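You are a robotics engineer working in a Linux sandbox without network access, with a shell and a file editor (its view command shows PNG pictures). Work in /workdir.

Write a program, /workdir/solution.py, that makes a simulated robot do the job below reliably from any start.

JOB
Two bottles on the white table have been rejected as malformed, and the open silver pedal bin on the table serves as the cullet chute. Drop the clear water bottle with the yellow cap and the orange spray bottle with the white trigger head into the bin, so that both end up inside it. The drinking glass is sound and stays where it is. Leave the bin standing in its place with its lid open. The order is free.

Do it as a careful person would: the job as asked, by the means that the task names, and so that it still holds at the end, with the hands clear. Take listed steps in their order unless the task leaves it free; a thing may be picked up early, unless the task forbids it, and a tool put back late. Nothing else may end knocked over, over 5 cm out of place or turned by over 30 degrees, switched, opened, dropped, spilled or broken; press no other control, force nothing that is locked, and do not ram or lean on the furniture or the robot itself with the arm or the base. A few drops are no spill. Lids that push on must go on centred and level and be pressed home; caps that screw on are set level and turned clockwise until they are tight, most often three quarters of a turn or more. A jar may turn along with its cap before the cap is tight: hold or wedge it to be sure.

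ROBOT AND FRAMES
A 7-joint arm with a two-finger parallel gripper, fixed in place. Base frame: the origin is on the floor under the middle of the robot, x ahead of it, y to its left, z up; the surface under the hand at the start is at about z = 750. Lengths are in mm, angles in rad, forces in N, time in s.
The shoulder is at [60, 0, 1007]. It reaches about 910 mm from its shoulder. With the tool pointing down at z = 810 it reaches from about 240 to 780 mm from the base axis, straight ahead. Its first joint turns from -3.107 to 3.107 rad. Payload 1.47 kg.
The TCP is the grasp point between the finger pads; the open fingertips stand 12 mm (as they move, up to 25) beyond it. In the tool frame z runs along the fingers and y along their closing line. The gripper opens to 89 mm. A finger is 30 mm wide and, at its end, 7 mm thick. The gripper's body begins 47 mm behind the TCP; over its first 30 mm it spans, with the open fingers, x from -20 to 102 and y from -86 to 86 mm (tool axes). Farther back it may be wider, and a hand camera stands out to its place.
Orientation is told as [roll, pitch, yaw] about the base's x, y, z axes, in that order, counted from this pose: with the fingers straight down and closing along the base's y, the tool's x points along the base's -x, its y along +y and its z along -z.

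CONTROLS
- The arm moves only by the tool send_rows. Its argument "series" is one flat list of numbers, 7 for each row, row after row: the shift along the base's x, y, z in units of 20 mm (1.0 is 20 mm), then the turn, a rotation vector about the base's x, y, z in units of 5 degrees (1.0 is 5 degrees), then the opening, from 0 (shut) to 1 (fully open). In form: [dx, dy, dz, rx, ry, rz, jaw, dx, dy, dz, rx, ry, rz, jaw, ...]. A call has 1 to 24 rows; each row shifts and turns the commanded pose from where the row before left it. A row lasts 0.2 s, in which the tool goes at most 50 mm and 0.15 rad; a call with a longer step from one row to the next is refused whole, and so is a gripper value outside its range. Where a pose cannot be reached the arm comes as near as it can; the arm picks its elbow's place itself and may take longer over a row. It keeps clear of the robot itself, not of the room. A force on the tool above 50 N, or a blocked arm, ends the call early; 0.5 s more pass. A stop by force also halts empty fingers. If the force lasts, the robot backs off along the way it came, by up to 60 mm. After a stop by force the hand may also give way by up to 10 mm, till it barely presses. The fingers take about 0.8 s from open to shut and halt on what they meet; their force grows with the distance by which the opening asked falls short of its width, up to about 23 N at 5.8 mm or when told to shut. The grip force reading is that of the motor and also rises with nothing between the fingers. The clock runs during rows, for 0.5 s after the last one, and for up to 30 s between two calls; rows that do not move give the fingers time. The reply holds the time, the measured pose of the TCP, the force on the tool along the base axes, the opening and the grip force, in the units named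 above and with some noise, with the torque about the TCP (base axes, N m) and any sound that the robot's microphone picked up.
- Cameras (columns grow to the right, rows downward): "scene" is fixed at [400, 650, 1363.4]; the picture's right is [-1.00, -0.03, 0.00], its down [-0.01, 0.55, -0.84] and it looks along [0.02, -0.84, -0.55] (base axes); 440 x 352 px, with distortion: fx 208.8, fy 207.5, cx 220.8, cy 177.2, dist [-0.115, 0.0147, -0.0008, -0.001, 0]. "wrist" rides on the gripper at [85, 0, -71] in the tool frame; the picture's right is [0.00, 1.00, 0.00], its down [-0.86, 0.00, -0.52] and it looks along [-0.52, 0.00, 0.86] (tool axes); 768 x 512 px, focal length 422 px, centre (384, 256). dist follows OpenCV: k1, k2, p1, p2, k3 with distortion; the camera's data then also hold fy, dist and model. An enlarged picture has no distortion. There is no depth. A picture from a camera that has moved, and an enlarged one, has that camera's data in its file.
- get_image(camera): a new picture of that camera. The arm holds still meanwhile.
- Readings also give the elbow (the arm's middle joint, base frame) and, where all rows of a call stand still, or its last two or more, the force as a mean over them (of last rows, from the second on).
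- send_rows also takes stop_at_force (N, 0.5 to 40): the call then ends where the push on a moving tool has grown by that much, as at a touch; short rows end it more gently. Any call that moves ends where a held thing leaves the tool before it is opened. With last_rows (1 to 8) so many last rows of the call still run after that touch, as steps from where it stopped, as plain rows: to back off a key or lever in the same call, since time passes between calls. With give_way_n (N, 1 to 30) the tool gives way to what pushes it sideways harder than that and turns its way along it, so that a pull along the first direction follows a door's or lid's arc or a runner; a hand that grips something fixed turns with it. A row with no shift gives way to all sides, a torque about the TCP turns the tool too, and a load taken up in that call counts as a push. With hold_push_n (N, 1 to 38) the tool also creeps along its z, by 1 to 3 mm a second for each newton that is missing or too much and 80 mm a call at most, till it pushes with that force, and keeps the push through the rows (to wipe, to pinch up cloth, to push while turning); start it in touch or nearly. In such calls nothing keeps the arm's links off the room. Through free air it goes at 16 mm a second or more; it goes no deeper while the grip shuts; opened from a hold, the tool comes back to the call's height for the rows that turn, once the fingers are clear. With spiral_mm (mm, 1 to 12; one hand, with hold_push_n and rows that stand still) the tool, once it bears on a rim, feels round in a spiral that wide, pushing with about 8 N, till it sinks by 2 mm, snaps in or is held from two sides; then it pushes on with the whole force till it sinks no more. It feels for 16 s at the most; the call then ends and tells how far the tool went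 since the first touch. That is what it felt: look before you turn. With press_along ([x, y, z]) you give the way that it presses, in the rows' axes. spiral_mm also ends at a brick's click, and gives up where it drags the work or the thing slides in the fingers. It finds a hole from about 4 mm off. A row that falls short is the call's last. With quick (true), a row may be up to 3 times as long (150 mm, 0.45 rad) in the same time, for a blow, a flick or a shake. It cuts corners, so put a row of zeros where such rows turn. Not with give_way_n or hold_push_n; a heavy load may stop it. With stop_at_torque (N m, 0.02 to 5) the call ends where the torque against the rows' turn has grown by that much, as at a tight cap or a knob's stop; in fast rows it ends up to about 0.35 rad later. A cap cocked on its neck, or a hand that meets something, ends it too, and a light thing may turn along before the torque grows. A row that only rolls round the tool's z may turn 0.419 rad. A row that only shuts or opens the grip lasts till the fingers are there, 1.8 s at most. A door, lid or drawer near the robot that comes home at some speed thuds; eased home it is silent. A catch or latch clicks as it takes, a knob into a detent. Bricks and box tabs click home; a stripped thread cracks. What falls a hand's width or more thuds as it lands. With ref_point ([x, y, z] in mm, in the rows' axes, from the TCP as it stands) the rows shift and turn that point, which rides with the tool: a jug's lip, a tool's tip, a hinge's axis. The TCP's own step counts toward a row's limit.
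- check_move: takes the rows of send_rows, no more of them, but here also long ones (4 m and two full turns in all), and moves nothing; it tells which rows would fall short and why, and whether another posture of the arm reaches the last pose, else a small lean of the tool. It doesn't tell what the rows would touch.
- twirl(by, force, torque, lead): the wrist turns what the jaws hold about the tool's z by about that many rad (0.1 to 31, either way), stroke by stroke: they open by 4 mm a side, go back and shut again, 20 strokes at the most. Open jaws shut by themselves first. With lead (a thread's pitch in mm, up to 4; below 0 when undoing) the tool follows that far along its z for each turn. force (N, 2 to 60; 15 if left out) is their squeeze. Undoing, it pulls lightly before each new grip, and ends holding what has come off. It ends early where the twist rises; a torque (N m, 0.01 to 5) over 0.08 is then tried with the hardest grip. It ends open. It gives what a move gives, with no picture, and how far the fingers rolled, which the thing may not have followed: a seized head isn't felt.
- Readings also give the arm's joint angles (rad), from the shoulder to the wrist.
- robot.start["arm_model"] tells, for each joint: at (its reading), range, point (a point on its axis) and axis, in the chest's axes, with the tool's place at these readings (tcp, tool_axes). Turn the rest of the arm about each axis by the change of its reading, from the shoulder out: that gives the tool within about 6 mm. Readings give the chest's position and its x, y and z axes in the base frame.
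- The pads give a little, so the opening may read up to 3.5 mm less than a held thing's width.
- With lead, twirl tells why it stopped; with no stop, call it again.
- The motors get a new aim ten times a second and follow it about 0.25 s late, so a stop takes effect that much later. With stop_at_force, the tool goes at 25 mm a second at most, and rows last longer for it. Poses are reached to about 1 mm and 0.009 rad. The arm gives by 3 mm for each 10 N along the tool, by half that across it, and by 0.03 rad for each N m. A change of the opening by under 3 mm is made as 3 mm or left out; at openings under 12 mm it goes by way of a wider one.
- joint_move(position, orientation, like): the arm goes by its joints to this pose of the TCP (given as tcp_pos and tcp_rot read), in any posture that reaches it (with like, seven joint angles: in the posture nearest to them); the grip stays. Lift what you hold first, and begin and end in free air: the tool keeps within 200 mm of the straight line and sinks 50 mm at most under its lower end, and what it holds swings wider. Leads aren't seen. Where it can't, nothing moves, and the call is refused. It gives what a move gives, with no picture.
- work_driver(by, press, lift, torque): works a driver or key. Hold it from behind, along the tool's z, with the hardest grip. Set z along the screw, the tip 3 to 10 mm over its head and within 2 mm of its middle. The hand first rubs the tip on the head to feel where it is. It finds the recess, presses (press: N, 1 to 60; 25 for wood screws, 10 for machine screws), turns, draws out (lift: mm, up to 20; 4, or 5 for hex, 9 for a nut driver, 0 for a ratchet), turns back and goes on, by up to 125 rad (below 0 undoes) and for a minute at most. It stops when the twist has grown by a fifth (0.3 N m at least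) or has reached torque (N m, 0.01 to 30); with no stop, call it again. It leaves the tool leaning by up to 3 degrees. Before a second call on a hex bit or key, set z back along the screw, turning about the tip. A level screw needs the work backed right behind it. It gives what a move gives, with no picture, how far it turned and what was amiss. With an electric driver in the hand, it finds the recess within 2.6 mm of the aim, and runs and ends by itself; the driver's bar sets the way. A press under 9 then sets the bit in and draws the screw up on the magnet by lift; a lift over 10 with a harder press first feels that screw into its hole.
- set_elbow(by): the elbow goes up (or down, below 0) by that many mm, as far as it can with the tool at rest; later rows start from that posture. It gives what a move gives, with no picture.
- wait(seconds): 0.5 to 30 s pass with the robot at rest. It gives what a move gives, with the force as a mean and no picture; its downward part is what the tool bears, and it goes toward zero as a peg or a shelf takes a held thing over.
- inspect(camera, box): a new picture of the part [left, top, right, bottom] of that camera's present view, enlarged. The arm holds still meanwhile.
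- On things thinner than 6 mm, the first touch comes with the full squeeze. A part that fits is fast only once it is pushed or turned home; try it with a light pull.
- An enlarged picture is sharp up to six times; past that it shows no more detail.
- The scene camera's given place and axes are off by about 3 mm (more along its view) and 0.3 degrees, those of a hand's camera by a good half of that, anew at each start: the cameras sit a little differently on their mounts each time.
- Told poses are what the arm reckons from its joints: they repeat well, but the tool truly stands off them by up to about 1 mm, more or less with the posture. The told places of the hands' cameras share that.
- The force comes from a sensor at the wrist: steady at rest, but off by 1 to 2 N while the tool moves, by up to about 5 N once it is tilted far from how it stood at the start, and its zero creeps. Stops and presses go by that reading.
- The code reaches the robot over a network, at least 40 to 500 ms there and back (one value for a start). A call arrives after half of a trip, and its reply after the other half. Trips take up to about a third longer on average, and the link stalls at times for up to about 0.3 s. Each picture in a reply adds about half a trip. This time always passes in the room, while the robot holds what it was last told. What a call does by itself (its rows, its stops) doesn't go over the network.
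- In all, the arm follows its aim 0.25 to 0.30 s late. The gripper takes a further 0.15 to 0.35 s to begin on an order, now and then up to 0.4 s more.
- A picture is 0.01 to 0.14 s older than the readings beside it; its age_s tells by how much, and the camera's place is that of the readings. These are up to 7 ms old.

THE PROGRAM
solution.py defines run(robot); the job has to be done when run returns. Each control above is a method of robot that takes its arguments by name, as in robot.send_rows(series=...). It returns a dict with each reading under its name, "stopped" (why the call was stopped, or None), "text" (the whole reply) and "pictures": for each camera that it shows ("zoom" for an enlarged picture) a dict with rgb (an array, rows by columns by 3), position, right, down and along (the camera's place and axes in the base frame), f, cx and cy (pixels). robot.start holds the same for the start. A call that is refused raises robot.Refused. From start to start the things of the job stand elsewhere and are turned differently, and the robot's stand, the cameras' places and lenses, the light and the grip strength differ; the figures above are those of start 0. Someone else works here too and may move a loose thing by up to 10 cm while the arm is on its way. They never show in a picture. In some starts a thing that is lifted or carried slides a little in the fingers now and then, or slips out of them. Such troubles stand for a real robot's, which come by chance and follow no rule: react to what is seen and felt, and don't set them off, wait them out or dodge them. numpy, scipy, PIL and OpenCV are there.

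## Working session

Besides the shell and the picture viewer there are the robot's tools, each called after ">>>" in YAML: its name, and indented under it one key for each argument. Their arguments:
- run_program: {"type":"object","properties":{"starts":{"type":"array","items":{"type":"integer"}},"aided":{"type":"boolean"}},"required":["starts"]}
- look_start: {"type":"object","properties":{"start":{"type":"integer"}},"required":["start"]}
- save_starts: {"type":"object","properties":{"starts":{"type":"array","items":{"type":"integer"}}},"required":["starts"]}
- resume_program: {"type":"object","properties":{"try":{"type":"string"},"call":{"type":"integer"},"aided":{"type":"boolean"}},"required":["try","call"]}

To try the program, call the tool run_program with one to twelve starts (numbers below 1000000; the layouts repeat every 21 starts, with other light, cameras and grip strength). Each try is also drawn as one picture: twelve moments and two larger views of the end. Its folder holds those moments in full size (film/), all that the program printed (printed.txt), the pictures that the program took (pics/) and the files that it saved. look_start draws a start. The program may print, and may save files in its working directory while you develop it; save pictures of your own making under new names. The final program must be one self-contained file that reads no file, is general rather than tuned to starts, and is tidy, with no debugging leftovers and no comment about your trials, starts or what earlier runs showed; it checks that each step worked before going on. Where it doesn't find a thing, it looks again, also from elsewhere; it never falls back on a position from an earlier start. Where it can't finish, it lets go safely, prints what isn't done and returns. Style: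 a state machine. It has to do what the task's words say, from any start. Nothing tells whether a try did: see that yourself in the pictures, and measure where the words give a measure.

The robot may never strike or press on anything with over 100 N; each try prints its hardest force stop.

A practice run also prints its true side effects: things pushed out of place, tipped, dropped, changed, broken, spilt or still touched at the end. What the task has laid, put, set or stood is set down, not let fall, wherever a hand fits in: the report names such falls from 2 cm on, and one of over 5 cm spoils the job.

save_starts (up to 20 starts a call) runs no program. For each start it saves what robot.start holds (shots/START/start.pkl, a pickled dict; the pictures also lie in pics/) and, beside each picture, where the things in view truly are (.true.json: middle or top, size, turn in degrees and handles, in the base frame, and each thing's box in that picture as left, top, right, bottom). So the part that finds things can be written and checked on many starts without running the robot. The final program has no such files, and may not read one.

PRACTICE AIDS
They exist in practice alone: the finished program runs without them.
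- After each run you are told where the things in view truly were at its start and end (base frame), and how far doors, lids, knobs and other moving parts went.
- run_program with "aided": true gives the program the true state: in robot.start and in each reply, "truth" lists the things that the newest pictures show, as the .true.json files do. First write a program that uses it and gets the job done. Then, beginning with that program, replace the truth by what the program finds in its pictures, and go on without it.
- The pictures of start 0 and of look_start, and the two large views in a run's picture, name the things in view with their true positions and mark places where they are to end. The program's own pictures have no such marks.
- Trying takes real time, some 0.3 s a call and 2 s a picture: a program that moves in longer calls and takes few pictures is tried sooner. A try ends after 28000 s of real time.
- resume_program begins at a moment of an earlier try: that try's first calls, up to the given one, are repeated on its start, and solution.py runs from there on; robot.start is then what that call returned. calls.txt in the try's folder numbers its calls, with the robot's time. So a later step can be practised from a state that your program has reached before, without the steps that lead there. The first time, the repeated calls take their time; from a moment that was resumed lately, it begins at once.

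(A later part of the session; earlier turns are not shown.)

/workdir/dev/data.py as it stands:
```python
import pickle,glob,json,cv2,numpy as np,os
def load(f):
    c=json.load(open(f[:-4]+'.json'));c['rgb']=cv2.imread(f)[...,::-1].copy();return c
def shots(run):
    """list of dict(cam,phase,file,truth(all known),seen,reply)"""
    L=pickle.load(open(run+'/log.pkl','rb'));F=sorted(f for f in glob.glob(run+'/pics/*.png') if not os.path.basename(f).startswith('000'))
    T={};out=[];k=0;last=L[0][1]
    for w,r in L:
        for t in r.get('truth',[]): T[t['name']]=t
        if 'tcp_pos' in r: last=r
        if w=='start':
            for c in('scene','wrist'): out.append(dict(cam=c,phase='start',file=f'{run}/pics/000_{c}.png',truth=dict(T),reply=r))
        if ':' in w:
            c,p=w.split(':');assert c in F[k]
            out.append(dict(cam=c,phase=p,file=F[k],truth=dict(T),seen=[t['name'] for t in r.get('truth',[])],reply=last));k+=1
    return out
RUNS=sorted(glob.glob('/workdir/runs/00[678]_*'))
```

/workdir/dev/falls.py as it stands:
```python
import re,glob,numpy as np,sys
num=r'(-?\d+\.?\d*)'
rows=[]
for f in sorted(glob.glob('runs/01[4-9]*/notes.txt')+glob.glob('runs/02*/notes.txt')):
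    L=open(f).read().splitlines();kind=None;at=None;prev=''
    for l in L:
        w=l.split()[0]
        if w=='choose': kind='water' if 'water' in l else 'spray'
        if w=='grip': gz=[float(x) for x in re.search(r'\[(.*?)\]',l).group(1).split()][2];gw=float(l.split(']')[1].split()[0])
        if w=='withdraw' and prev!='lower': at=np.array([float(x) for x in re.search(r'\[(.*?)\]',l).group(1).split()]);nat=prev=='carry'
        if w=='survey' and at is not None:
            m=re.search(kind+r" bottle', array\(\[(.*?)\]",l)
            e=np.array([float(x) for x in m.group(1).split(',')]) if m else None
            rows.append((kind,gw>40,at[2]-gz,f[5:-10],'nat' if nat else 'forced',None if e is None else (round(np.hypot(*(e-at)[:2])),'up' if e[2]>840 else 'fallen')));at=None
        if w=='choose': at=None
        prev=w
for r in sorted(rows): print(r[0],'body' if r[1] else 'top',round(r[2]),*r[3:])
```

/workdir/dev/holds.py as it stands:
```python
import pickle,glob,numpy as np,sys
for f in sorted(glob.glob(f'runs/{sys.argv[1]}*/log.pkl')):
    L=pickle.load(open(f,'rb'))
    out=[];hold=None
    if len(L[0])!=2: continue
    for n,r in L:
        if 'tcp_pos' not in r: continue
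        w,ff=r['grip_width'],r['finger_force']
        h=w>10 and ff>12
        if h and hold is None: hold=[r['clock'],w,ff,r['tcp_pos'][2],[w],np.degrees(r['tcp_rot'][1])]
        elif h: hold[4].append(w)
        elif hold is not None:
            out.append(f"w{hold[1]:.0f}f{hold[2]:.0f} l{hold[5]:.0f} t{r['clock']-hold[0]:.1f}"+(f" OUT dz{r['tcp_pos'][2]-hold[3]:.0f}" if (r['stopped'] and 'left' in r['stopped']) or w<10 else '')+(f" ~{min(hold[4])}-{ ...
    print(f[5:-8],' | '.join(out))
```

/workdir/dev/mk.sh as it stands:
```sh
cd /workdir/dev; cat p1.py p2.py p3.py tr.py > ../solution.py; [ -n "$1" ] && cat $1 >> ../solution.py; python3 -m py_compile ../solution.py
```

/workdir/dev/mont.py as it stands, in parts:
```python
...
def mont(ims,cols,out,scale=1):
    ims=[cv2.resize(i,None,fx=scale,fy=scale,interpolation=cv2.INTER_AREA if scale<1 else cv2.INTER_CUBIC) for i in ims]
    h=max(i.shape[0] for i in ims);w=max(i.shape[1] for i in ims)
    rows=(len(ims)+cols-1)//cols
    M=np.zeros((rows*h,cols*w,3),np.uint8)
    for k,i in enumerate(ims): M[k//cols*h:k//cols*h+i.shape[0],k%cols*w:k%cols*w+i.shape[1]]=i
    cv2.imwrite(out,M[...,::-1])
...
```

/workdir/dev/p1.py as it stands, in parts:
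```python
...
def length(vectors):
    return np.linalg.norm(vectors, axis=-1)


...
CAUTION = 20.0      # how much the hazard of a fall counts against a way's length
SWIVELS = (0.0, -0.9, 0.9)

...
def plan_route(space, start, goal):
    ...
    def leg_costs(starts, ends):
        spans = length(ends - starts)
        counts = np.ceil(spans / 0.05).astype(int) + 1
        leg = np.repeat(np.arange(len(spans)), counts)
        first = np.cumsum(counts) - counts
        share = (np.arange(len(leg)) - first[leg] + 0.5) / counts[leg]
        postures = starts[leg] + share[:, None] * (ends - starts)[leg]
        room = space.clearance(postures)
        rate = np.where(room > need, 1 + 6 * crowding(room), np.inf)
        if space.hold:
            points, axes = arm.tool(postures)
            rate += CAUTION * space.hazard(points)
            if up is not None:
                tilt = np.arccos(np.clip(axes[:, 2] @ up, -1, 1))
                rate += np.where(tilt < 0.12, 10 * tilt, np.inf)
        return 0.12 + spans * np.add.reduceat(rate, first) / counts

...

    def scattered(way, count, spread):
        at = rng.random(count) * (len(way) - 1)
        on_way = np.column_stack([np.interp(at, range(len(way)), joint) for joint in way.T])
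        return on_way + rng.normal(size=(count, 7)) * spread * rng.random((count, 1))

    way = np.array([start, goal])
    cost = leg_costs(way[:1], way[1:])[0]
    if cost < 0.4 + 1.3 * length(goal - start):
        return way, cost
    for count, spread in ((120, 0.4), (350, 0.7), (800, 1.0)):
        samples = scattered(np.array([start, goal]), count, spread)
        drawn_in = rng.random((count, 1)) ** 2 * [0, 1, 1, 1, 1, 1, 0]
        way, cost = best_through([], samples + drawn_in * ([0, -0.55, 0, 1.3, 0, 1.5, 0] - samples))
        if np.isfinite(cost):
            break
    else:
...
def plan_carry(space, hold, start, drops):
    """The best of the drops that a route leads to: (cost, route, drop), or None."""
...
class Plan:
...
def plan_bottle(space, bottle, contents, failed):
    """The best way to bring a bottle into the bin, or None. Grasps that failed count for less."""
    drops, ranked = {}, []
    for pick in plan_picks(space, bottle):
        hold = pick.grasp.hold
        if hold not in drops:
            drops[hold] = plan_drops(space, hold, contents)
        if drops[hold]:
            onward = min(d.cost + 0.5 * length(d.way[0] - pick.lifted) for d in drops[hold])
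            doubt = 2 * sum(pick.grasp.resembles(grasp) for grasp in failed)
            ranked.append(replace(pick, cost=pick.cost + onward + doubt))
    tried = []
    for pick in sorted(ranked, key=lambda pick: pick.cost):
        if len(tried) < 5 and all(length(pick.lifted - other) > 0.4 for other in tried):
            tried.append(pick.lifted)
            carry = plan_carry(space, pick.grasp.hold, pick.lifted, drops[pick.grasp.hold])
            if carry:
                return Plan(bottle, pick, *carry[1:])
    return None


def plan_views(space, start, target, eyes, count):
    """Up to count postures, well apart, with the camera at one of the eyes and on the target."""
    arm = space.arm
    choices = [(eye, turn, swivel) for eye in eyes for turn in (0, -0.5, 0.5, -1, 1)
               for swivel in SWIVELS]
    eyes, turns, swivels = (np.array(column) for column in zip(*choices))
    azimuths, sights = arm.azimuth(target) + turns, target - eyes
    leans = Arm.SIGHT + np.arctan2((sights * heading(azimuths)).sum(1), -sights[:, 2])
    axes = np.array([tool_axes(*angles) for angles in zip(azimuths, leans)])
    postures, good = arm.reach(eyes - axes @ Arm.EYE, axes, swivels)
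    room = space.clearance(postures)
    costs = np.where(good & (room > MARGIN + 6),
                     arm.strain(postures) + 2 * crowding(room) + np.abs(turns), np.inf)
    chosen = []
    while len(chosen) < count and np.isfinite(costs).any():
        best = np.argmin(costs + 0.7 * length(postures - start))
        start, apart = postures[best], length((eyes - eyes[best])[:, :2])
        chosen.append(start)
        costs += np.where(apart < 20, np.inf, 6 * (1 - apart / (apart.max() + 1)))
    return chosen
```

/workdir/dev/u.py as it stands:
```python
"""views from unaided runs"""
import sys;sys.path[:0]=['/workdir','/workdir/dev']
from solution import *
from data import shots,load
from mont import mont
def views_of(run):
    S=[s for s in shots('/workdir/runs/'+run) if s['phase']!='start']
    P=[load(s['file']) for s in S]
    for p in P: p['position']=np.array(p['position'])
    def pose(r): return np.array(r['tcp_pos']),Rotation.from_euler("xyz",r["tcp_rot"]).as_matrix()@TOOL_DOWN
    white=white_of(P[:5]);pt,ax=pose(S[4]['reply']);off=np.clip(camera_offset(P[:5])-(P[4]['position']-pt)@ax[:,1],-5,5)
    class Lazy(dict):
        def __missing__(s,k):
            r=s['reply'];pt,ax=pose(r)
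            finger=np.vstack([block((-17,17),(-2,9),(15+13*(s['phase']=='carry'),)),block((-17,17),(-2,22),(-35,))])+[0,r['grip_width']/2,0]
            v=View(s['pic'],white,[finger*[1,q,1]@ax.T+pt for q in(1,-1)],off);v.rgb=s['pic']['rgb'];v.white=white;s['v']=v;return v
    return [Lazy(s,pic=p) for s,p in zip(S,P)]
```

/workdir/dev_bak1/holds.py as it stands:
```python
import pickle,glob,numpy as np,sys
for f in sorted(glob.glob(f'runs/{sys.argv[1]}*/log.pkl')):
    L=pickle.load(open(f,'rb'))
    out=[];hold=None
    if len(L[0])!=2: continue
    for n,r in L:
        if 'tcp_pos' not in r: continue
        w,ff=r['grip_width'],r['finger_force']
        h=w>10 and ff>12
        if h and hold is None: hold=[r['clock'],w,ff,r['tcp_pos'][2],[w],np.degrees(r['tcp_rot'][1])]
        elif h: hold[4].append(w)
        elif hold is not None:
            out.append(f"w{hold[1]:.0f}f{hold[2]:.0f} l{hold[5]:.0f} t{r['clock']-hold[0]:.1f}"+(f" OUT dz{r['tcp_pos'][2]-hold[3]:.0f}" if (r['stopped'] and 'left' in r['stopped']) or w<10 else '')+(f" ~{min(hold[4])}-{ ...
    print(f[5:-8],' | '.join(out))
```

View /workdir/dev/o.png

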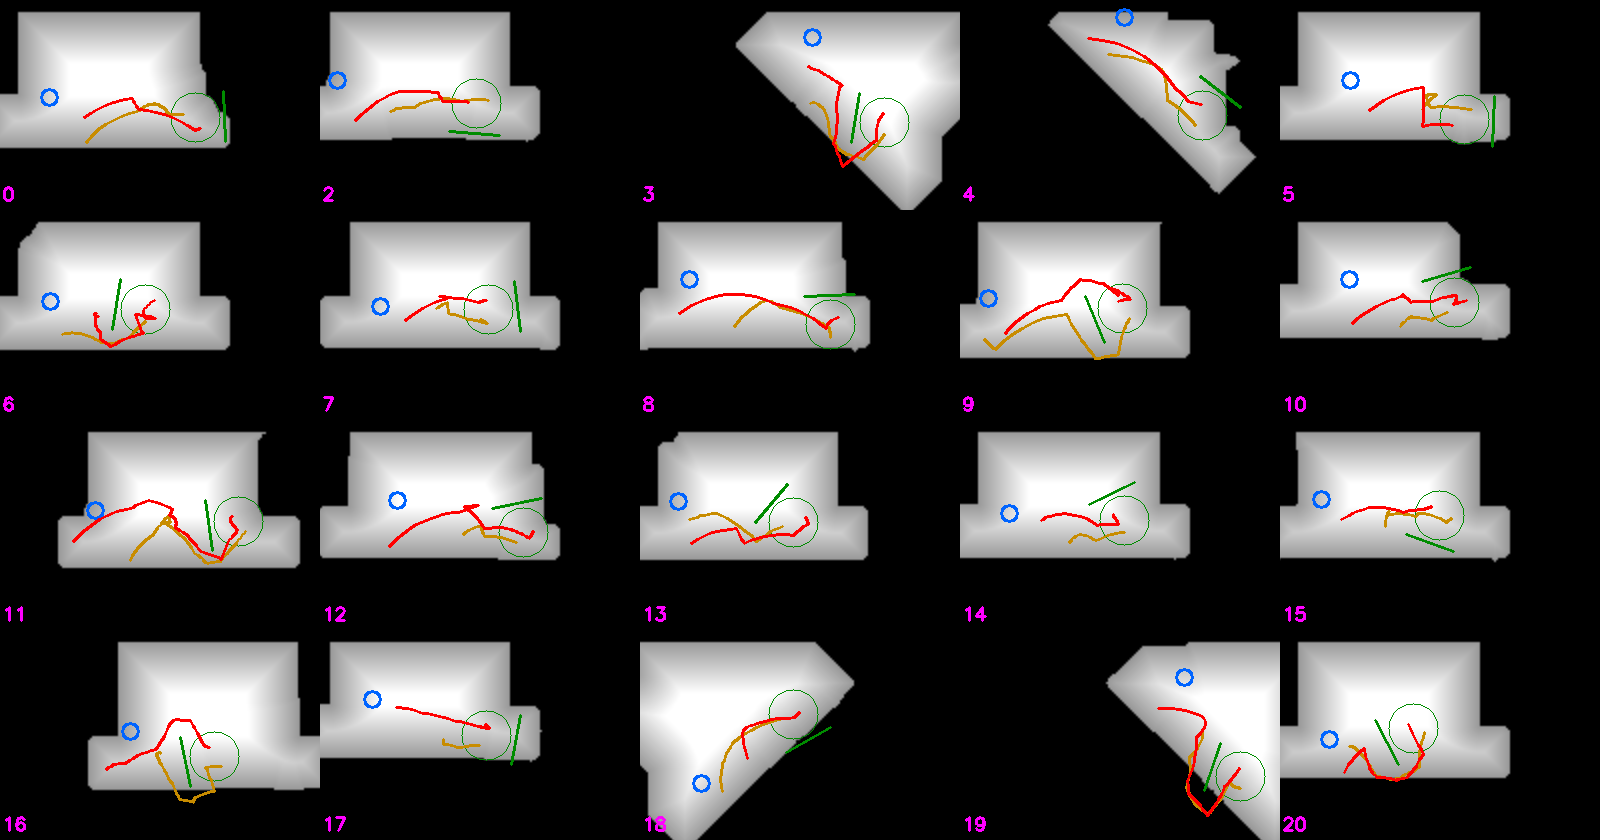

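```bash
cd /workdir; cat > dev/ed.py <<'E'
def edit(p,*pairs):
    p='/workdir/dev/'+p;s=open(p).read()
    for a,b in pairs:
        if isinstance(a,tuple): a=s[s.index(a[0]):s.index(a[1],s.index(a[0]))]
        assert s.count(a)==1,a
        s=s.replace(a,b)
    open(p,'w').write(s)
E
cd dev; python3 - <<'E'
from ed import edit
edit('p1.py',
("return 0.12 + spans * np.add.reduceat(rate, first) / counts","return (HALT + spans) * np.add.reduceat(rate, first) / counts"),
("    if cost < 0.4 + 1.3 * length(goal - start):","    if cost < 0.2 + 1.3 * (HALT + length(goal - start)):"),
("SWIVELS = (0.0","HALT = 0.4          # how much a halt counts, as a way of the joints\nNPICK=1\nSWIVELS = (0.0"),
(("    tried = []\n    for pick in sorted","def plan_views"),'''    tried, plans = [], []
    for _, pick in sorted(ranked, key=lambda pair: pair[0]):
        if len(tried) == 5 or len(plans) == NPICK:
            break
        if all(length(pick.lifted - other) > 0.4 for other in tried):
            tried.append(pick.lifted)
            carry = plan_carry(space, pick.grasp.hold, pick.lifted, drops[pick.grasp.hold])
            if carry:
                plans.append((pick.cost + carry[0], Plan(bottle, pick, *carry[1:])))
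    return min(plans, key=lambda pair: pair[0], default=(0, None))[1]


'''),
("ranked.append(replace(pick, cost=pick.cost + onward + doubt))","ranked.append((pick.cost + onward + doubt, replace(pick, cost=pick.cost + doubt)))"))
E
cd ..; bash dev/mk.sh; export OMP_NUM_THREADS=1 OPENBLAS_NUM_THREADS=1; python3 dev/routes.py solution | tail -2;  python3 dev/routes.py solution NPICK=3
```

```text
{'H': 2.0, 'T': 7.1, 't': 4.94, 'z': 1170.5, 'room': 24.22}
{'H': 1.83, 'T': 8.1, 't': 5.02, 'z': 1185.0, 'room': 26.69}
0 H0.7 T8 cpu9 lean30 z1166 top1356 room26 | H0.2 T6 cpu12 lean30 z1167 top1367 room30
2 H0.2 T5 cpu8 lean45 z1226 top1366 room26 | H0.5 T7 cpu6 lean45 z1257 top1396 room30
3 H3.9 T7 cpu20 lean30 z1166 top1449 room23 | H3.9 T11 cpu24 lean45 z1227 top1514 room23
4 H0.7 T4 cpu9 lean45 z1166 top1346 room20 | H1.1 T5 cpu7 lean45 z1167 top1366 room30
5 H0.5 T6 cpu9 lean45 z1016 top1350 room26 | H0.5 T6 cpu12 lean30 z1137 top1347 room22
6 H2.7 T6 cpu8 lean30 z1166 top1361 room26 | H4.1 T15 cpu11 lean45 z1167 top1458 room17
7 H0.4 T5 cpu7 lean30 z1166 top1347 room26 | H0.3 T5 cpu7 lean60 z1167 top1407 room30
8 H0.5 T6 cpu8 lean30 z1166 top1348 room26 | H0.8 T7 cpu7 lean60 z1167 top1386 room30
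9 H4.6 T8 cpu20 lean30 z1166 top1425 room26 | H0.7 T10 cpu20 lean45 z1167 top1453 room26
10 H1.4 T5 cpu7 lean30 z1166 top1346 room26 | H1.1 T10 cpu8 lean45 z1167 top1406 room30
11 H3.0 T12 cpu13 lean45 z1166 top1458 room24 | H2.0 T18 cpu18 lean60 z1197 top1564 room27
12 H0.5 T6 cpu8 lean30 z1166 top1374 room24 | H0.9 T5 cpu8 lean30 z1167 top1353 room26
13 H1.2 T6 cpu6 lean30 z1166 top1371 room26 | H1.2 T7 cpu7 lean30 z1167 top1362 room28
14 H1.3 T4 cpu7 lean30 z1166 top1347 room26 | H0.5 T6 cpu5 lean30 z1167 top1372 room24
15 H0.4 T11 cpu9 lean45 z1196 top1404 room25 | H0.2 T3 cpu6 lean60 z1257 top1375 room22
16 H1.3 T10 cpu23 lean30 z1166 top1368 room23 | H3.7 T12 cpu17 lean45 z1167 top1414 room30
17 H1.1 T6 cpu6 lean45 z1136 top1370 room26 | H0.3 T5 cpu7 lean45 z1167 top1370 room21
18 H1.0 T6 cpu8 lean45 z1166 top1378 room25 | H0.6 T7 cpu5 lean60 z1197 top1376 room26
19 H4.5 T8 cpu8 lean45 z1256 top1438 room26 | H5.5 T11 cpu15 lean60 z1227 top1520 room24
20 H3.8 T10 cpu17 lean30 z1166 top1391 room20 | H4.9 T15 cpu15 lean60 z1167 top1539 room28
{'H': 1.68, 'T': 7.09, 't': 10.72, 'z': 1166.0, 'room': 24.78}
{'H': 1.66, 'T': 8.49, 't': 10.95, 'z': 1183.5, 'room': 26.19}
```

```bash
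cd /workdir/dev; python3 - <<'E'
from ed import edit
edit('p1.py',("NPICK=1\n",""),("== NPICK","== 3"))
E
cd ..; bash dev/mk.sh; python3 - <<'E'
import sys;sys.path[:0]=['/workdir','/workdir/dev']
from u import *
V=views_of('017_start51')
sel=[v for v in V if v['phase'] in('grip','carry')][3:]+[V[-1]]
print([(v['phase'],v['reply']['clock']) for v in sel])
mont([v['pic']['rgb'] for v in sel],3,'/workdir/dev/o.png',.6)
E
```

```text
[('grip', 178.9), ('carry', 193.1), ('grip', 278.6), ('grip', 367.7), ('carry', 387.8), ('check', 405.2)]
```

View /workdir/dev/o.png

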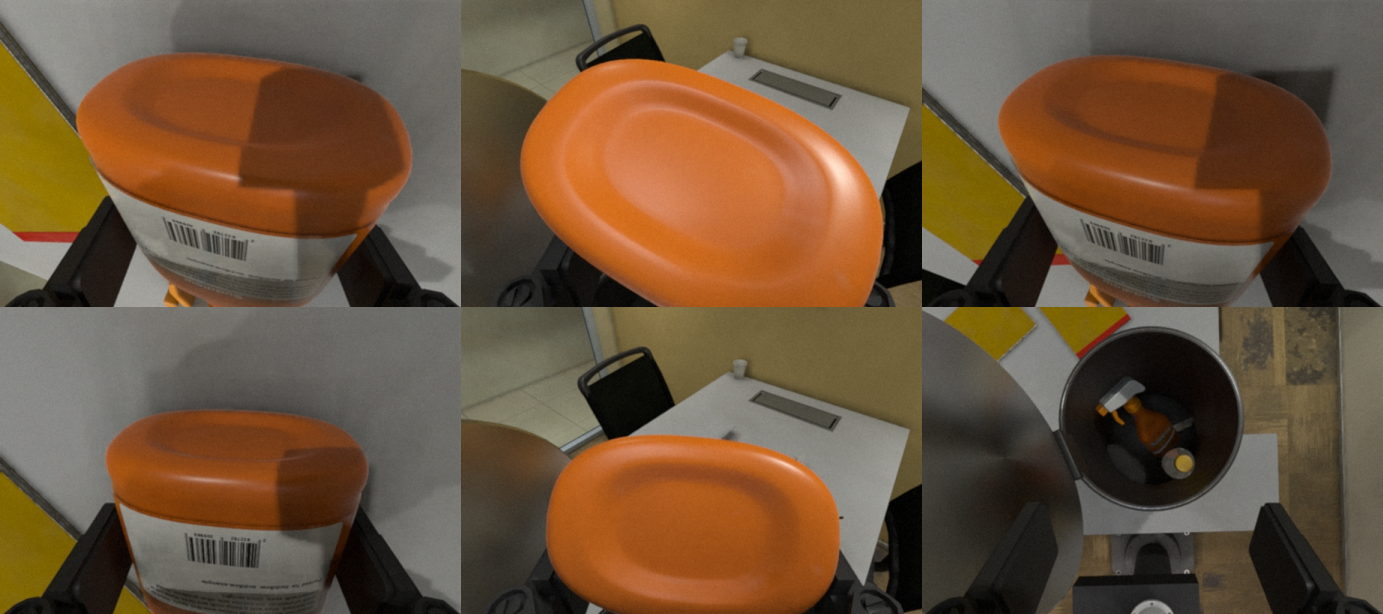

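>>> run_program:
  starts: [52,53,54,55,56,57,59,63,65,66,67,71]

```text
start 52: the program ran to its end; ended at 169 s after 102 calls; force stops 0; side effects: none; picture: runs/018_start52/film.png
truly, at the start (base frame, mm): water bottle middle [464.0, 198.0, 856.0], turned -55.0 degrees; pedal bin middle [582.0, -72.0, 922.0], turned -74.0 degrees; small spray bottle middle [492.0, 429.0, 862.0], turned 153.0 degrees; lid middle [464.0, 198.0, 960.0], turned -55.0 degrees; pedal bin lid middle [724.0, -31.0, 1224.0], turned to 94.0 degrees (shut 0.0, open 94.0)
truly, at the end (base frame, mm): water bottle middle [531.0, -38.0, 880.0], turned -103.0 degrees; pedal bin middle [582.0, -72.0, 922.0], turned -74.0 degrees; small spray bottle middle [634.0, -115.0, 886.0], turned -134.0 degrees; pedal bin lid middle [724.0, -31.0, 1224.0], turned to 94.0 degrees (shut 0.0, open 94.0)
truly, parts that move: pedal bin lid turns from 0 (shut) to 94 (open) degrees: 94 at the start, 94 to 94 on the way, 94 at the end; pedal turns from 0 (shut) to 6 (open) degrees: -0 at the start, -0 to -0 on the way, -0 at the end; small spray bottle trigger turns from 0 (shut) to 20 (open) degrees: -0 at the start, -0 to -0 on the way, -0 at the end
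Setback with the spray bottle: it slipped out of the fingers.
Done: both bottles are in the bin.

start 53: the program ran to its end; ended at 166 s after 83 calls; force stops 0; side effects: none; picture: runs/018_start53/film.png
truly, at the start (base frame, mm): water bottle middle [351.0, 147.0, 856.0], turned 70.0 degrees; pedal bin middle [542.0, -389.0, 922.0], turned 7.0 degrees; small spray bottle middle [452.0, 430.0, 862.0], turned 179.0 degrees; lid middle [351.0, 147.0, 960.0], turned 70.0 degrees
truly, at the end (base frame, mm): water bottle middle [529.0, -370.0, 806.0], turned -56.0 degrees; pedal bin middle [542.0, -389.0, 922.0], turned 7.0 degrees; small spray bottle middle [608.0, -442.0, 886.0], turned -132.0 degrees; pedal bin lid middle [523.0, -242.0, 1224.0], turned to 94.0 degrees (shut 0.0, open 94.0)
truly, parts that move: pedal bin lid turns from 0 (shut) to 94 (open) degrees: 94 at the start, 94 to 94 on the way, 94 at the end; small spray bottle trigger turns from 0 (shut) to 20 (open) degrees: -0 at the start, -0 to -0 on the way, -0 at the end; pedal turns from 0 (shut) to 6 (open) degrees: -0 at the start, -0 to -0 on the way, -0 at the end
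Done: both bottles are in the bin.

start 54: the program ran to its end; ended at 122 s after 66 calls; force stops 0; side effects: none; picture: runs/018_start54/film.png
truly, at the start (base frame, mm): water bottle middle [476.0, 82.0, 856.0], turned 25.0 degrees; pedal bin middle [489.0, -215.0, 922.0], turned -79.0 degrees; small spray bottle middle [429.0, 452.0, 862.0], turned 164.0 degrees; lid middle [476.0, 82.0, 960.0], turned 25.0 degrees; pedal bin lid middle [634.0, -186.0, 1224.0], turned to 94.0 degrees (shut 0.0, open 94.0)
truly, at the end (base frame, mm): water bottle middle [429.0, -219.0, 880.0], turned 24.0 degrees; pedal bin middle [489.0, -215.0, 922.0], turned -79.0 degrees; small spray bottle middle [510.0, -170.0, 886.0], turned 133.0 degrees; pedal bin lid middle [634.0, -186.0, 1224.0], turned to 94.0 degrees (shut 0.0, open 94.0)
truly, parts that move: pedal bin lid turns from 0 (shut) to 94 (open) degrees: 94 at the start, 94 to 94 on the way, 94 at the end; pedal turns from 0 (shut) to 6 (open) degrees: -0 at the start, -0 to -0 on the way, -0 at the end; small spray bottle trigger turns from 0 (shut) to 20 (open) degrees: -0 at the start, -0 to -0 on the way, -0 at the end
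Done: both bottles are in the bin.

start 55: the program ran to its end; ended at 124 s after 67 calls; force stops 0; side effects: none; picture: runs/018_start55/film.png
truly, at the start (base frame, mm): water bottle middle [557.0, 553.0, 856.0], turned 172.0 degrees; pedal bin middle [541.0, 28.0, 922.0], turned -40.0 degrees; small spray bottle middle [442.0, 539.0, 862.0], turned 135.0 degrees; pedal bin lid middle [637.0, 141.0, 1224.0], turned to 94.0 degrees (shut 0.0, open 94.0)
truly, at the end (base frame, mm): water bottle middle [524.0, 79.0, 880.0], turned 111.0 degrees; pedal bin middle [541.0, 28.0, 922.0], turned -40.0 degrees; small spray bottle middle [533.0, -38.0, 886.0], turned -12.0 degrees; pedal bin lid middle [636.0, 141.0, 1224.0], turned to 94.0 degrees (shut 0.0, open 94.0)
truly, parts that move: pedal bin lid turns from 0 (shut) to 94 (open) degrees: 94 at the start, 94 to 94 on the way, 94 at the end; small spray bottle trigger turns from 0 (shut) to 20 (open) degrees: -0 at the start, -0 to -0 on the way, -0 at the end; left notepad cover turns from 0 (shut) to 182 (open) degrees: -0 at the start, -0 to -0 on the way, -0 at the end; pedal turns from 0 (shut) to 6 (open) degrees: -0 at the start, -0 to -0 on the way, -0 at the end
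Done: both bottles are in the bin.

start 56: the program ran to its end; ended at 115 s after 65 calls; force stops 0; side effects: none; picture: runs/018_start56/film.png
truly, at the start (base frame, mm): water bottle middle [432.0, 253.0, 856.0], turned 80.0 degrees; pedal bin middle [546.0, -26.0, 922.0], turned -64.0 degrees; small spray bottle middle [539.0, 387.0, 862.0], turned 36.0 degrees; lid middle [432.0, 253.0, 960.0], turned 80.0 degrees
truly, at the end (base frame, mm): water bottle middle [558.0, -42.0, 805.0], turned 127.0 degrees; pedal bin middle [546.0, -26.0, 922.0], turned -64.0 degrees; small spray bottle middle [566.0, -10.0, 859.0], turned 26.0 degrees; pedal bin lid middle [679.0, 38.0, 1224.0], turned to 94.0 degrees (shut 0.0, open 94.0)
truly, parts that move: pedal bin lid turns from 0 (shut) to 94 (open) degrees: 94 at the start, 94 to 94 on the way, 94 at the end; small spray bottle trigger turns from 0 (shut) to 20 (open) degrees: -0 at the start, -0 to -0 on the way, -0 at the end; pedal turns from 0 (shut) to 6 (open) degrees: -0 at the start, -0 to -0 on the way, -0 at the end; left notepad cover turns from 0 (shut) to 182 (open) degrees: -0 at the start, -0 to -0 on the way, -0 at the end
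Done: both bottles are in the bin.

start 57: the program ran to its end; ended at 229 s after 135 calls; force stops 0; side effects: none; picture: runs/018_start57/film.png
truly, at the start (base frame, mm): water bottle middle [515.0, 271.0, 856.0], turned 94.0 degrees; pedal bin middle [571.0, 1.0, 922.0], turned 70.0 degrees; small spray bottle middle [561.0, 482.0, 862.0], turned 154.0 degrees; pedal bin lid middle [432.0, 51.0, 1224.0], turned to 94.0 degrees (shut 0.0, open 94.0); lid middle [515.0, 271.0, 960.0], turned 94.0 degrees
truly, at the end (base frame, mm): water bottle middle [593.0, -63.0, 880.0], turned 163.0 degrees; pedal bin middle [571.0, 1.0, 922.0], turned 70.0 degrees; small spray bottle middle [635.0, -2.0, 886.0], turned 60.0 degrees; pedal bin lid middle [432.0, 51.0, 1224.0], turned to 94.0 degrees (shut 0.0, open 94.0)
truly, parts that move: pedal bin lid turns from 0 (shut) to 94 (open) degrees: 94 at the start, 94 to 94 on the way, 94 at the end; small spray bottle trigger turns from 0 (shut) to 20 (open) degrees: -0 at the start, -0 to -0 on the way, -0 at the end; pedal turns from 0 (shut) to 6 (open) degrees: -0 at the start, -0 to -0 on the way, -0 at the end; left notepad cover turns from 0 (shut) to 182 (open) degrees: -0 at the start, -0 to -0 on the way, -0 at the end; right notepad cover turns from 0 (shut) to 182 (open) degrees: -0 at the start, -0 to -0 on the way, -0 at the end
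Setback with the spray bottle: it slipped out of the fingers.
Setback with the spray bottle: it was not between the fingers.
Done: both bottles are in the bin.

start 59: the program ran to its end; ended at 425 s after 206 calls; force stops 0; side effects: tumbler was pushed out of place; picture: runs/018_start59/film.png
truly, at the start (base frame, mm): water bottle middle [500.0, 184.0, 856.0], turned 84.0 degrees; pedal bin middle [524.0, -31.0, 922.0], turned 169.0 degrees; small spray bottle middle [671.0, 421.0, 862.0], turned -170.0 degrees
truly, at the end (base frame, mm): water bottle middle [510.0, -26.0, 806.0], turned -8.0 degrees; pedal bin middle [524.0, -31.0, 922.0], turned 169.0 degrees; small spray bottle middle [533.0, -22.0, 851.0], turned -128.0 degrees; pedal bin lid middle [496.0, -177.0, 1224.0], turned to 94.0 degrees (shut 0.0, open 94.0)
truly, parts that move: pedal bin lid turns from 0 (shut) to 94 (open) degrees: 94 at the start, 94 to 94 on the way, 94 at the end; pedal turns from 0 (shut) to 6 (open) degrees: -0 at the start, -0 to -0 on the way, -0 at the end; small spray bottle trigger turns from 0 (shut) to 20 (open) degrees: -0 at the start, -0 to -0 on the way, -0 at the end; left notepad cover turns from 0 (shut) to 182 (open) degrees: -0 at the start, -0 to -0 on the way, -0 at the end; right notepad cover turns from 0 (shut) to 182 (open) degrees: -0 at the start, -0 to -0 on the way, -0 at the end
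Setback with the spray bottle: it slipped out of the fingers.
Setback with the spray bottle: it slipped out of the fingers.
Setback with the spray bottle: it met something at the bin's rim.
Done: both bottles are in the bin.

start 63: the program ran to its end; ended at 123 s after 67 calls; force stops 0; side effects: none; picture: runs/018_start63/film.png
truly, at the start (base frame, mm): water bottle middle [336.0, 370.0, 856.0], turned -82.0 degrees; pedal bin middle [457.0, -173.0, 922.0], turned -176.0 degrees; small spray bottle middle [469.0, 371.0, 862.0], turned 149.0 degrees; lid middle [336.0, 370.0, 960.0], turned -82.0 degrees
truly, at the end (base frame, mm): water bottle middle [479.0, -116.0, 880.0], turned -144.0 degrees; pedal bin middle [457.0, -173.0, 922.0], turned -176.0 degrees; small spray bottle middle [423.0, -205.0, 886.0], turned 156.0 degrees; pedal bin lid middle [467.0, -321.0, 1224.0], turned to 94.0 degrees (shut 0.0, open 94.0)
truly, parts that move: pedal bin lid turns from 0 (shut) to 94 (open) degrees: 94 at the start, 94 to 94 on the way, 94 at the end; small spray bottle trigger turns from 0 (shut) to 20 (open) degrees: -0 at the start, -0 to -0 on the way, -0 at the end; pedal turns from 0 (shut) to 6 (open) degrees: -0 at the start, -0 to -0 on the way, -0 at the end
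Done: both bottles are in the bin.

start 65: the program ran to its end; ended at 190 s after 103 calls; force stops 0; side effects: none; picture: runs/018_start65/film.png
truly, at the start (base frame, mm): water bottle middle [496.0, 454.0, 856.0], turned 135.0 degrees; pedal bin middle [532.0, 19.0, 922.0], turned 86.0 degrees; small spray bottle middle [455.0, 636.0, 862.0], turned -129.0 degrees; pedal bin lid middle [384.0, 30.0, 1224.0], turned to 94.0 degrees (shut 0.0, open 94.0)
truly, at the end (base frame, mm): water bottle middle [516.0, 26.0, 806.0], turned 158.0 degrees; pedal bin middle [532.0, 19.0, 922.0], turned 86.0 degrees; small spray bottle middle [607.0, -9.0, 886.0], turned -110.0 degrees; pedal bin lid middle [385.0, 30.0, 1224.0], turned to 94.0 degrees (shut 0.0, open 94.0)
truly, parts that move: pedal bin lid turns from 0 (shut) to 94 (open) degrees: 94 at the start, 94 to 94 on the way, 94 at the end; small spray bottle trigger turns from 0 (shut) to 20 (open) degrees: -0 at the start, -0 to -0 on the way, -0 at the end
Setback with the spray bottle: it slipped out of the fingers.
Done: both bottles are in the bin.

start 66: the program ran to its end; ended at 143 s after 71 calls; force stops 0; side effects: none; picture: runs/018_start66/film.png
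truly, at the start (base frame, mm): water bottle middle [532.0, -54.0, 856.0], turned 146.0 degrees; pedal bin middle [436.0, -420.0, 922.0], turned -9.0 degrees; small spray bottle middle [712.0, -43.0, 862.0], turned -63.0 degrees; pedal bin lid middle [458.0, -274.0, 1224.0], turned to 94.0 degrees (shut 0.0, open 94.0)
truly, at the end (base frame, mm): water bottle middle [378.0, -425.0, 880.0], turned 141.0 degrees; pedal bin middle [436.0, -420.0, 922.0], turned -9.0 degrees; small spray bottle middle [478.0, -470.0, 886.0], turned -27.0 degrees; pedal bin lid middle [458.0, -274.0, 1224.0], turned to 94.0 degrees (shut 0.0, open 94.0)
truly, parts that move: pedal bin lid turns from 0 (shut) to 94 (open) degrees: 94 at the start, 94 to 94 on the way, 94 at the end; small spray bottle trigger turns from 0 (shut) to 20 (open) degrees: -0 at the start, -0 to -0 on the way, -0 at the end; pedal turns from 0 (shut) to 6 (open) degrees: -0 at the start, -0 to -0 on the way, -0 at the end
Done: both bottles are in the bin.

start 67: the program ran to its end; ended at 118 s after 65 calls; force stops 0; side effects: none; picture: runs/018_start67/film.png
truly, at the start (base frame, mm): water bottle middle [779.0, 53.0, 856.0], turned -125.0 degrees; pedal bin middle [470.0, -414.0, 922.0], turned -128.0 degrees; small spray bottle middle [866.0, 157.0, 862.0], turned -177.0 degrees
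truly, at the end (base frame, mm): water bottle middle [532.0, -415.0, 880.0], turned -163.0 degrees; pedal bin middle [470.0, -414.0, 922.0], turned -128.0 degrees; small spray bottle middle [434.0, -475.0, 886.0], turned 135.0 degrees
truly, parts that move: small spray bottle trigger turns from 0 (shut) to 20 (open) degrees: -0 at the start, -0 to -0 on the way, -0 at the end; pedal bin lid turns from 0 (shut) to 94 (open) degrees: 94 at the start, 94 to 94 on the way, 94 at the end; pedal turns from 0 (shut) to 6 (open) degrees: -0 at the start, -0 to -0 on the way, -0 at the end
Done: both bottles are in the bin.

start 71: the program ran to its end; ended at 120 s after 68 calls; force stops 0; side effects: none; picture: runs/018_start71/film.png
truly, at the start (base frame, mm): water bottle middle [469.0, 324.0, 856.0], turned 41.0 degrees; pedal bin middle [476.0, -152.0, 922.0], turned -89.0 degrees; small spray bottle middle [536.0, 609.0, 862.0], turned 130.0 degrees; pedal bin lid middle [624.0, -149.0, 1224.0], turned to 94.0 degrees (shut 0.0, open 94.0); lid middle [469.0, 324.0, 960.0], turned 41.0 degrees
truly, at the end (base frame, mm): water bottle middle [490.0, -102.0, 880.0], turned -25.0 degrees; pedal bin middle [476.0, -152.0, 922.0], turned -89.0 degrees; small spray bottle middle [498.0, -212.0, 886.0], turned 17.0 degrees; pedal bin lid middle [624.0, -149.0, 1224.0], turned to 94.0 degrees (shut 0.0, open 94.0)
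truly, parts that move: pedal bin lid turns from 0 (shut) to 94 (open) degrees: 94 at the start, 94 to 94 on the way, 94 at the end; small spray bottle trigger turns from 0 (shut) to 20 (open) degrees: -0 at the start, -0 to -0 on the way, -0 at the end; pedal turns from 0 (shut) to 6 (open) degrees: -0 at the start, -0 to -0 on the way, -0 at the end
Done: both bottles are in the bin.
```

```bash
cd /workdir; for r in 59 57; do echo == $r; cut -c1-300 runs/018_start$r/notes.txt | sed 's/array//g;s/np.float..//g' | tail -n +10; done; python3 dev/holds.py 018 | grep OUT; python3 dev/falls.py | grep 018
```

```text
== 59
choose 43 79.4 cpu 6.0 [ 511.6  -28.  1199.8] 88.8 ('spray bottle', ([660.9, 419. , 962. ]), (30.0), 24, (0.0), 3, 12) {}
aim 48 90.6 cpu 0.3 [ 624.1  410.2 1027.4] 88.8  {}
grip 52 98.9 cpu 0.1 [659.6 419.2 962.1] 24.1  {}
carry 53 101.0 cpu 0.0 [ 660.3  420.5 1073.9] 0.0  {}
withdraw 55 105.5 cpu 0.0 [ 660.2  420.5 1073.9] 88.8  {}
check 64 115.5 cpu 0.5 [ 410.1  -46.5 1270.5] 88.8  {'a': [0, 0]}
survey 84 149.8 cpu 23.4 [ 388.5  687.2 1097.7] 88.8 (([524. , -32.7, 750. ]), 168, [('spray bottle', ([684.9, 510.3, 829.6]), ([ 92.7, 147.1,  57.2]))], ([705., 595.])) {'b': [(True, 0.44), (True, 0.09), (True, 0.28), (False, 0.85)]}
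choose 84 149.8 cpu 6.9 [ 388.5  687.2 1097.7] 88.8 ('spray bottle', ([663.2, 473.7, 805.6]), (33.0), 82, (3.2), 3, 5) {}
aim 90 178.9 cpu 0.3 [653.2 434.1 867.9] 88.8  {}
grip 94 187.4 cpu 0.1 [662.2 478.6 805.3] 79.9  {}
carry 95 189.3 cpu 0.0 [663.2 478.3 901.2] 25.7  {}
withdraw 97 193.6 cpu 0.0 [663.2 478.3 901.3] 88.8  {}
check 108 207.8 cpu 0.5 [ 410.7  -47.5 1270.6] 88.8  {'a': [1, 0]}
survey 129 240.3 cpu 24.6 [ 391.2  690.4 1098.9] 88.8 (([524.1, -32.7, 750. ]), 168, [('spray bottle', ([686.8, 515.1, 829.9]), ([ 95. , 146.6,  57.1]))], ([705. , 597.5])) {'b': [(True, 0.42), (True, 0.09), (True, 0.08), (False, 0.84)]}
choose 129 240.3 cpu 9.2 [ 391.2  690.4 1098.9] 88.8 ('spray bottle', ([659.1, 466.5, 797.5]), (33.0), 82, (4.5), 3, 5) {}
aim 135 273.7 cpu 0.3 [651.6 425.9 861. ] 88.8  {}
grip 139 281.4 cpu 0.1 [658.  469.  797.3] 80.5  {}
carry 145 291.5 cpu 0.1 [ 544.3  -57.9 1303.6] 79.9  {}
lower 146 295.0 cpu 0.0 [ 543.6  -58.  1260. ] 79.9  {}
take_back 151 304.8 cpu 0.0 [658.  469.5 926.6] 80.5  {}
set_down 154 314.3 cpu 0.0 [651.3 429.7 863.1] 88.8  {}
survey 176 353.8 cpu 21.5 [ 719.7  190.7 1111.1] 88.8 (([523.4, -31.8, 750. ]), 168, [('spray bottle', ([681.7, 519.8, 829.8]), ([ 89.5, 147.4,  57.4]))], ([710., 600.])) {'b': [(True, 0.43), (True, 0.09), (False, 0.86)]}
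choose 176 353.8 cpu 8.0 [ 719.7  190.7 1111.1] 88.8 ('spray bottle', ([659.7, 483.6, 805.5]), (34.0), 82, (3.7), 3, 5) {}
aim 183 382.5 cpu 0.3 [636.3 449.9 868.8] 88.8  {}
grip 187 390.1 cpu 0.1 [659.2 487.5 806.6] 79.5  {}
carry 193 400.1 cpu 0.1 [ 552.6  -60.1 1289.2] 79.5  {}
lower 195 407.9 cpu 0.0 [ 552.8  -60.6 1169.6] 88.8  {}
withdraw 198 412.2 cpu 0.0 [ 552.8  -60.5 1169.5] 88.8  {}
check 205 422.4 cpu 1.0 [ 479.   -64.1 1337.3] 88.8  {'a': [15130, 11060]}
choose 205 422.4 cpu 0.0 [ 479.   -64.1 1337.3] 88.8 ('spray bottle', ([659.4, 487.7, 805.5]), (34.0), 82, (3.7), 3, 5) {}
park 206 424.6 cpu 0.0 [ 366.4  -46.4 1478.2] 88.8  {}
== 57
choose 43 74.7 cpu 6.7 [ 557.4    4.4 1259.3] 88.8 ('spray bottle', ([554.2, 487.4, 962. ]), (60.0), 24, (0.9), 3, 4) {}
aim 51 92.5 cpu 1.4 [496.1 512.4 999.1] 88.8  {}
grip 55 99.8 cpu 0.1 [554.5 486.1 961.8] 24.0  {}
carry 57 103.0 cpu 0.0 [ 627.7  296.2 1244.4] 0.0  {}
withdraw 59 106.9 cpu 0.0 [ 626.9  297.3 1244. ] 88.8  {}
check 69 118.1 cpu 0.5 [ 578.8   64.4 1281.1] 88.8  {'a': [0, 0]}
survey 82 133.5 cpu 5.0 [ 240.7 -253.5 1447.8] 88.8 (([573.9,  -1.3, 750. ]), 70, [('spray bottle', ([676.4, 268.4, 862. ]), ([90., 90.,  0.]))], ([652.5, 587.5])) {'b': [(True, 0.86)]}
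choose 82 133.5 cpu 6.8 [ 240.7 -253.5 1447.8] 88.8 ('spray bottle', ([670.5, 276.8, 962. ]), (60.0), 24, (1.0), 3, 4) {}
aim 88 151.3 cpu 0.2 [ 633.3  329.8 1000.1] 88.8  {}
grip 93 159.2 cpu 0.1 [637.3 329.3 998.7] 88.8  {'m': ((0.2533953), (1.0233546449886948))}
survey 105 172.7 cpu 3.1 [ 240.5 -252.9 1448.2] 88.8 (([574.3,  -0.8, 750. ]), 70, [('spray bottle', ([676. , 268.1, 862. ]), ([90., 90.,  0.]))], ([652.5, 587.5])) {'b': [(True, 0.86)]}
choose 105 172.7 cpu 7.8 [ 240.5 -252.9 1448.2] 88.8 ('spray bottle', ([669.8, 276.2, 962. ]), (60.0), 24, (2.2), 3, 4) {}
aim 112 193.2 cpu 1.3 [619.6 317.5 999.5] 88.8  {}
grip 116 199.8 cpu 0.1 [671.2 274.3 962.4] 24.0  {}
carry 121 205.2 cpu 0.1 [ 616.4   37.9 1347.6] 24.0  {}
lower 123 211.1 cpu 0.0 [ 616.8   39.2 1257.4] 59.5  {}
withdraw 125 214.6 cpu 0.0 [ 616.8   39.2 1257.3] 88.8  {}
check 132 222.6 cpu 1.4 [ 557.3    4.1 1259.8] 88.8  {'a': [2563, 2812]}
choose 132 222.6 cpu 0.0 [ 557.3    4.1 1259.8] 88.8 ('spray bottle', ([670.9, 274.5, 962. ]), (60.0), 24, (2.2), 3, 4) {}
park 135 228.5 cpu 0.7 [ 372.     2.7 1447.4] 88.8  {}
018_start52 w31f28 l30 t15.7 | w24f28 l45 t1.8 OUT dz130 | w24f27 l60 t17.9
018_start57 w31f26 l45 t22.4 | w24f26 l60 t3.2 OUT dz283 | w24f26 l60 t11.3
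018_start59 w31f28 l45 t20.5 | w24f28 l30 t2.1 OUT dz112 | w80f28 l-33 t1.9 OUT dz96 | w80f27 l-33 t31.1 ~79.9-80.5 | w80f27 l-33 t17.8
018_start65 w31f21 l45 t14.4 | w24f22 l45 t1.8 OUT dz94 | w24f22 l30 t15.5
spray top 95 018_start65 nat (17, 'up')
spray top 112 018_start59 nat (93, 'fallen')
spray top 130 018_start52 nat (10, 'up')
spray top 282 018_start57 nat (57, 'up')
spray body 96 018_start59 nat (44, 'fallen')
```

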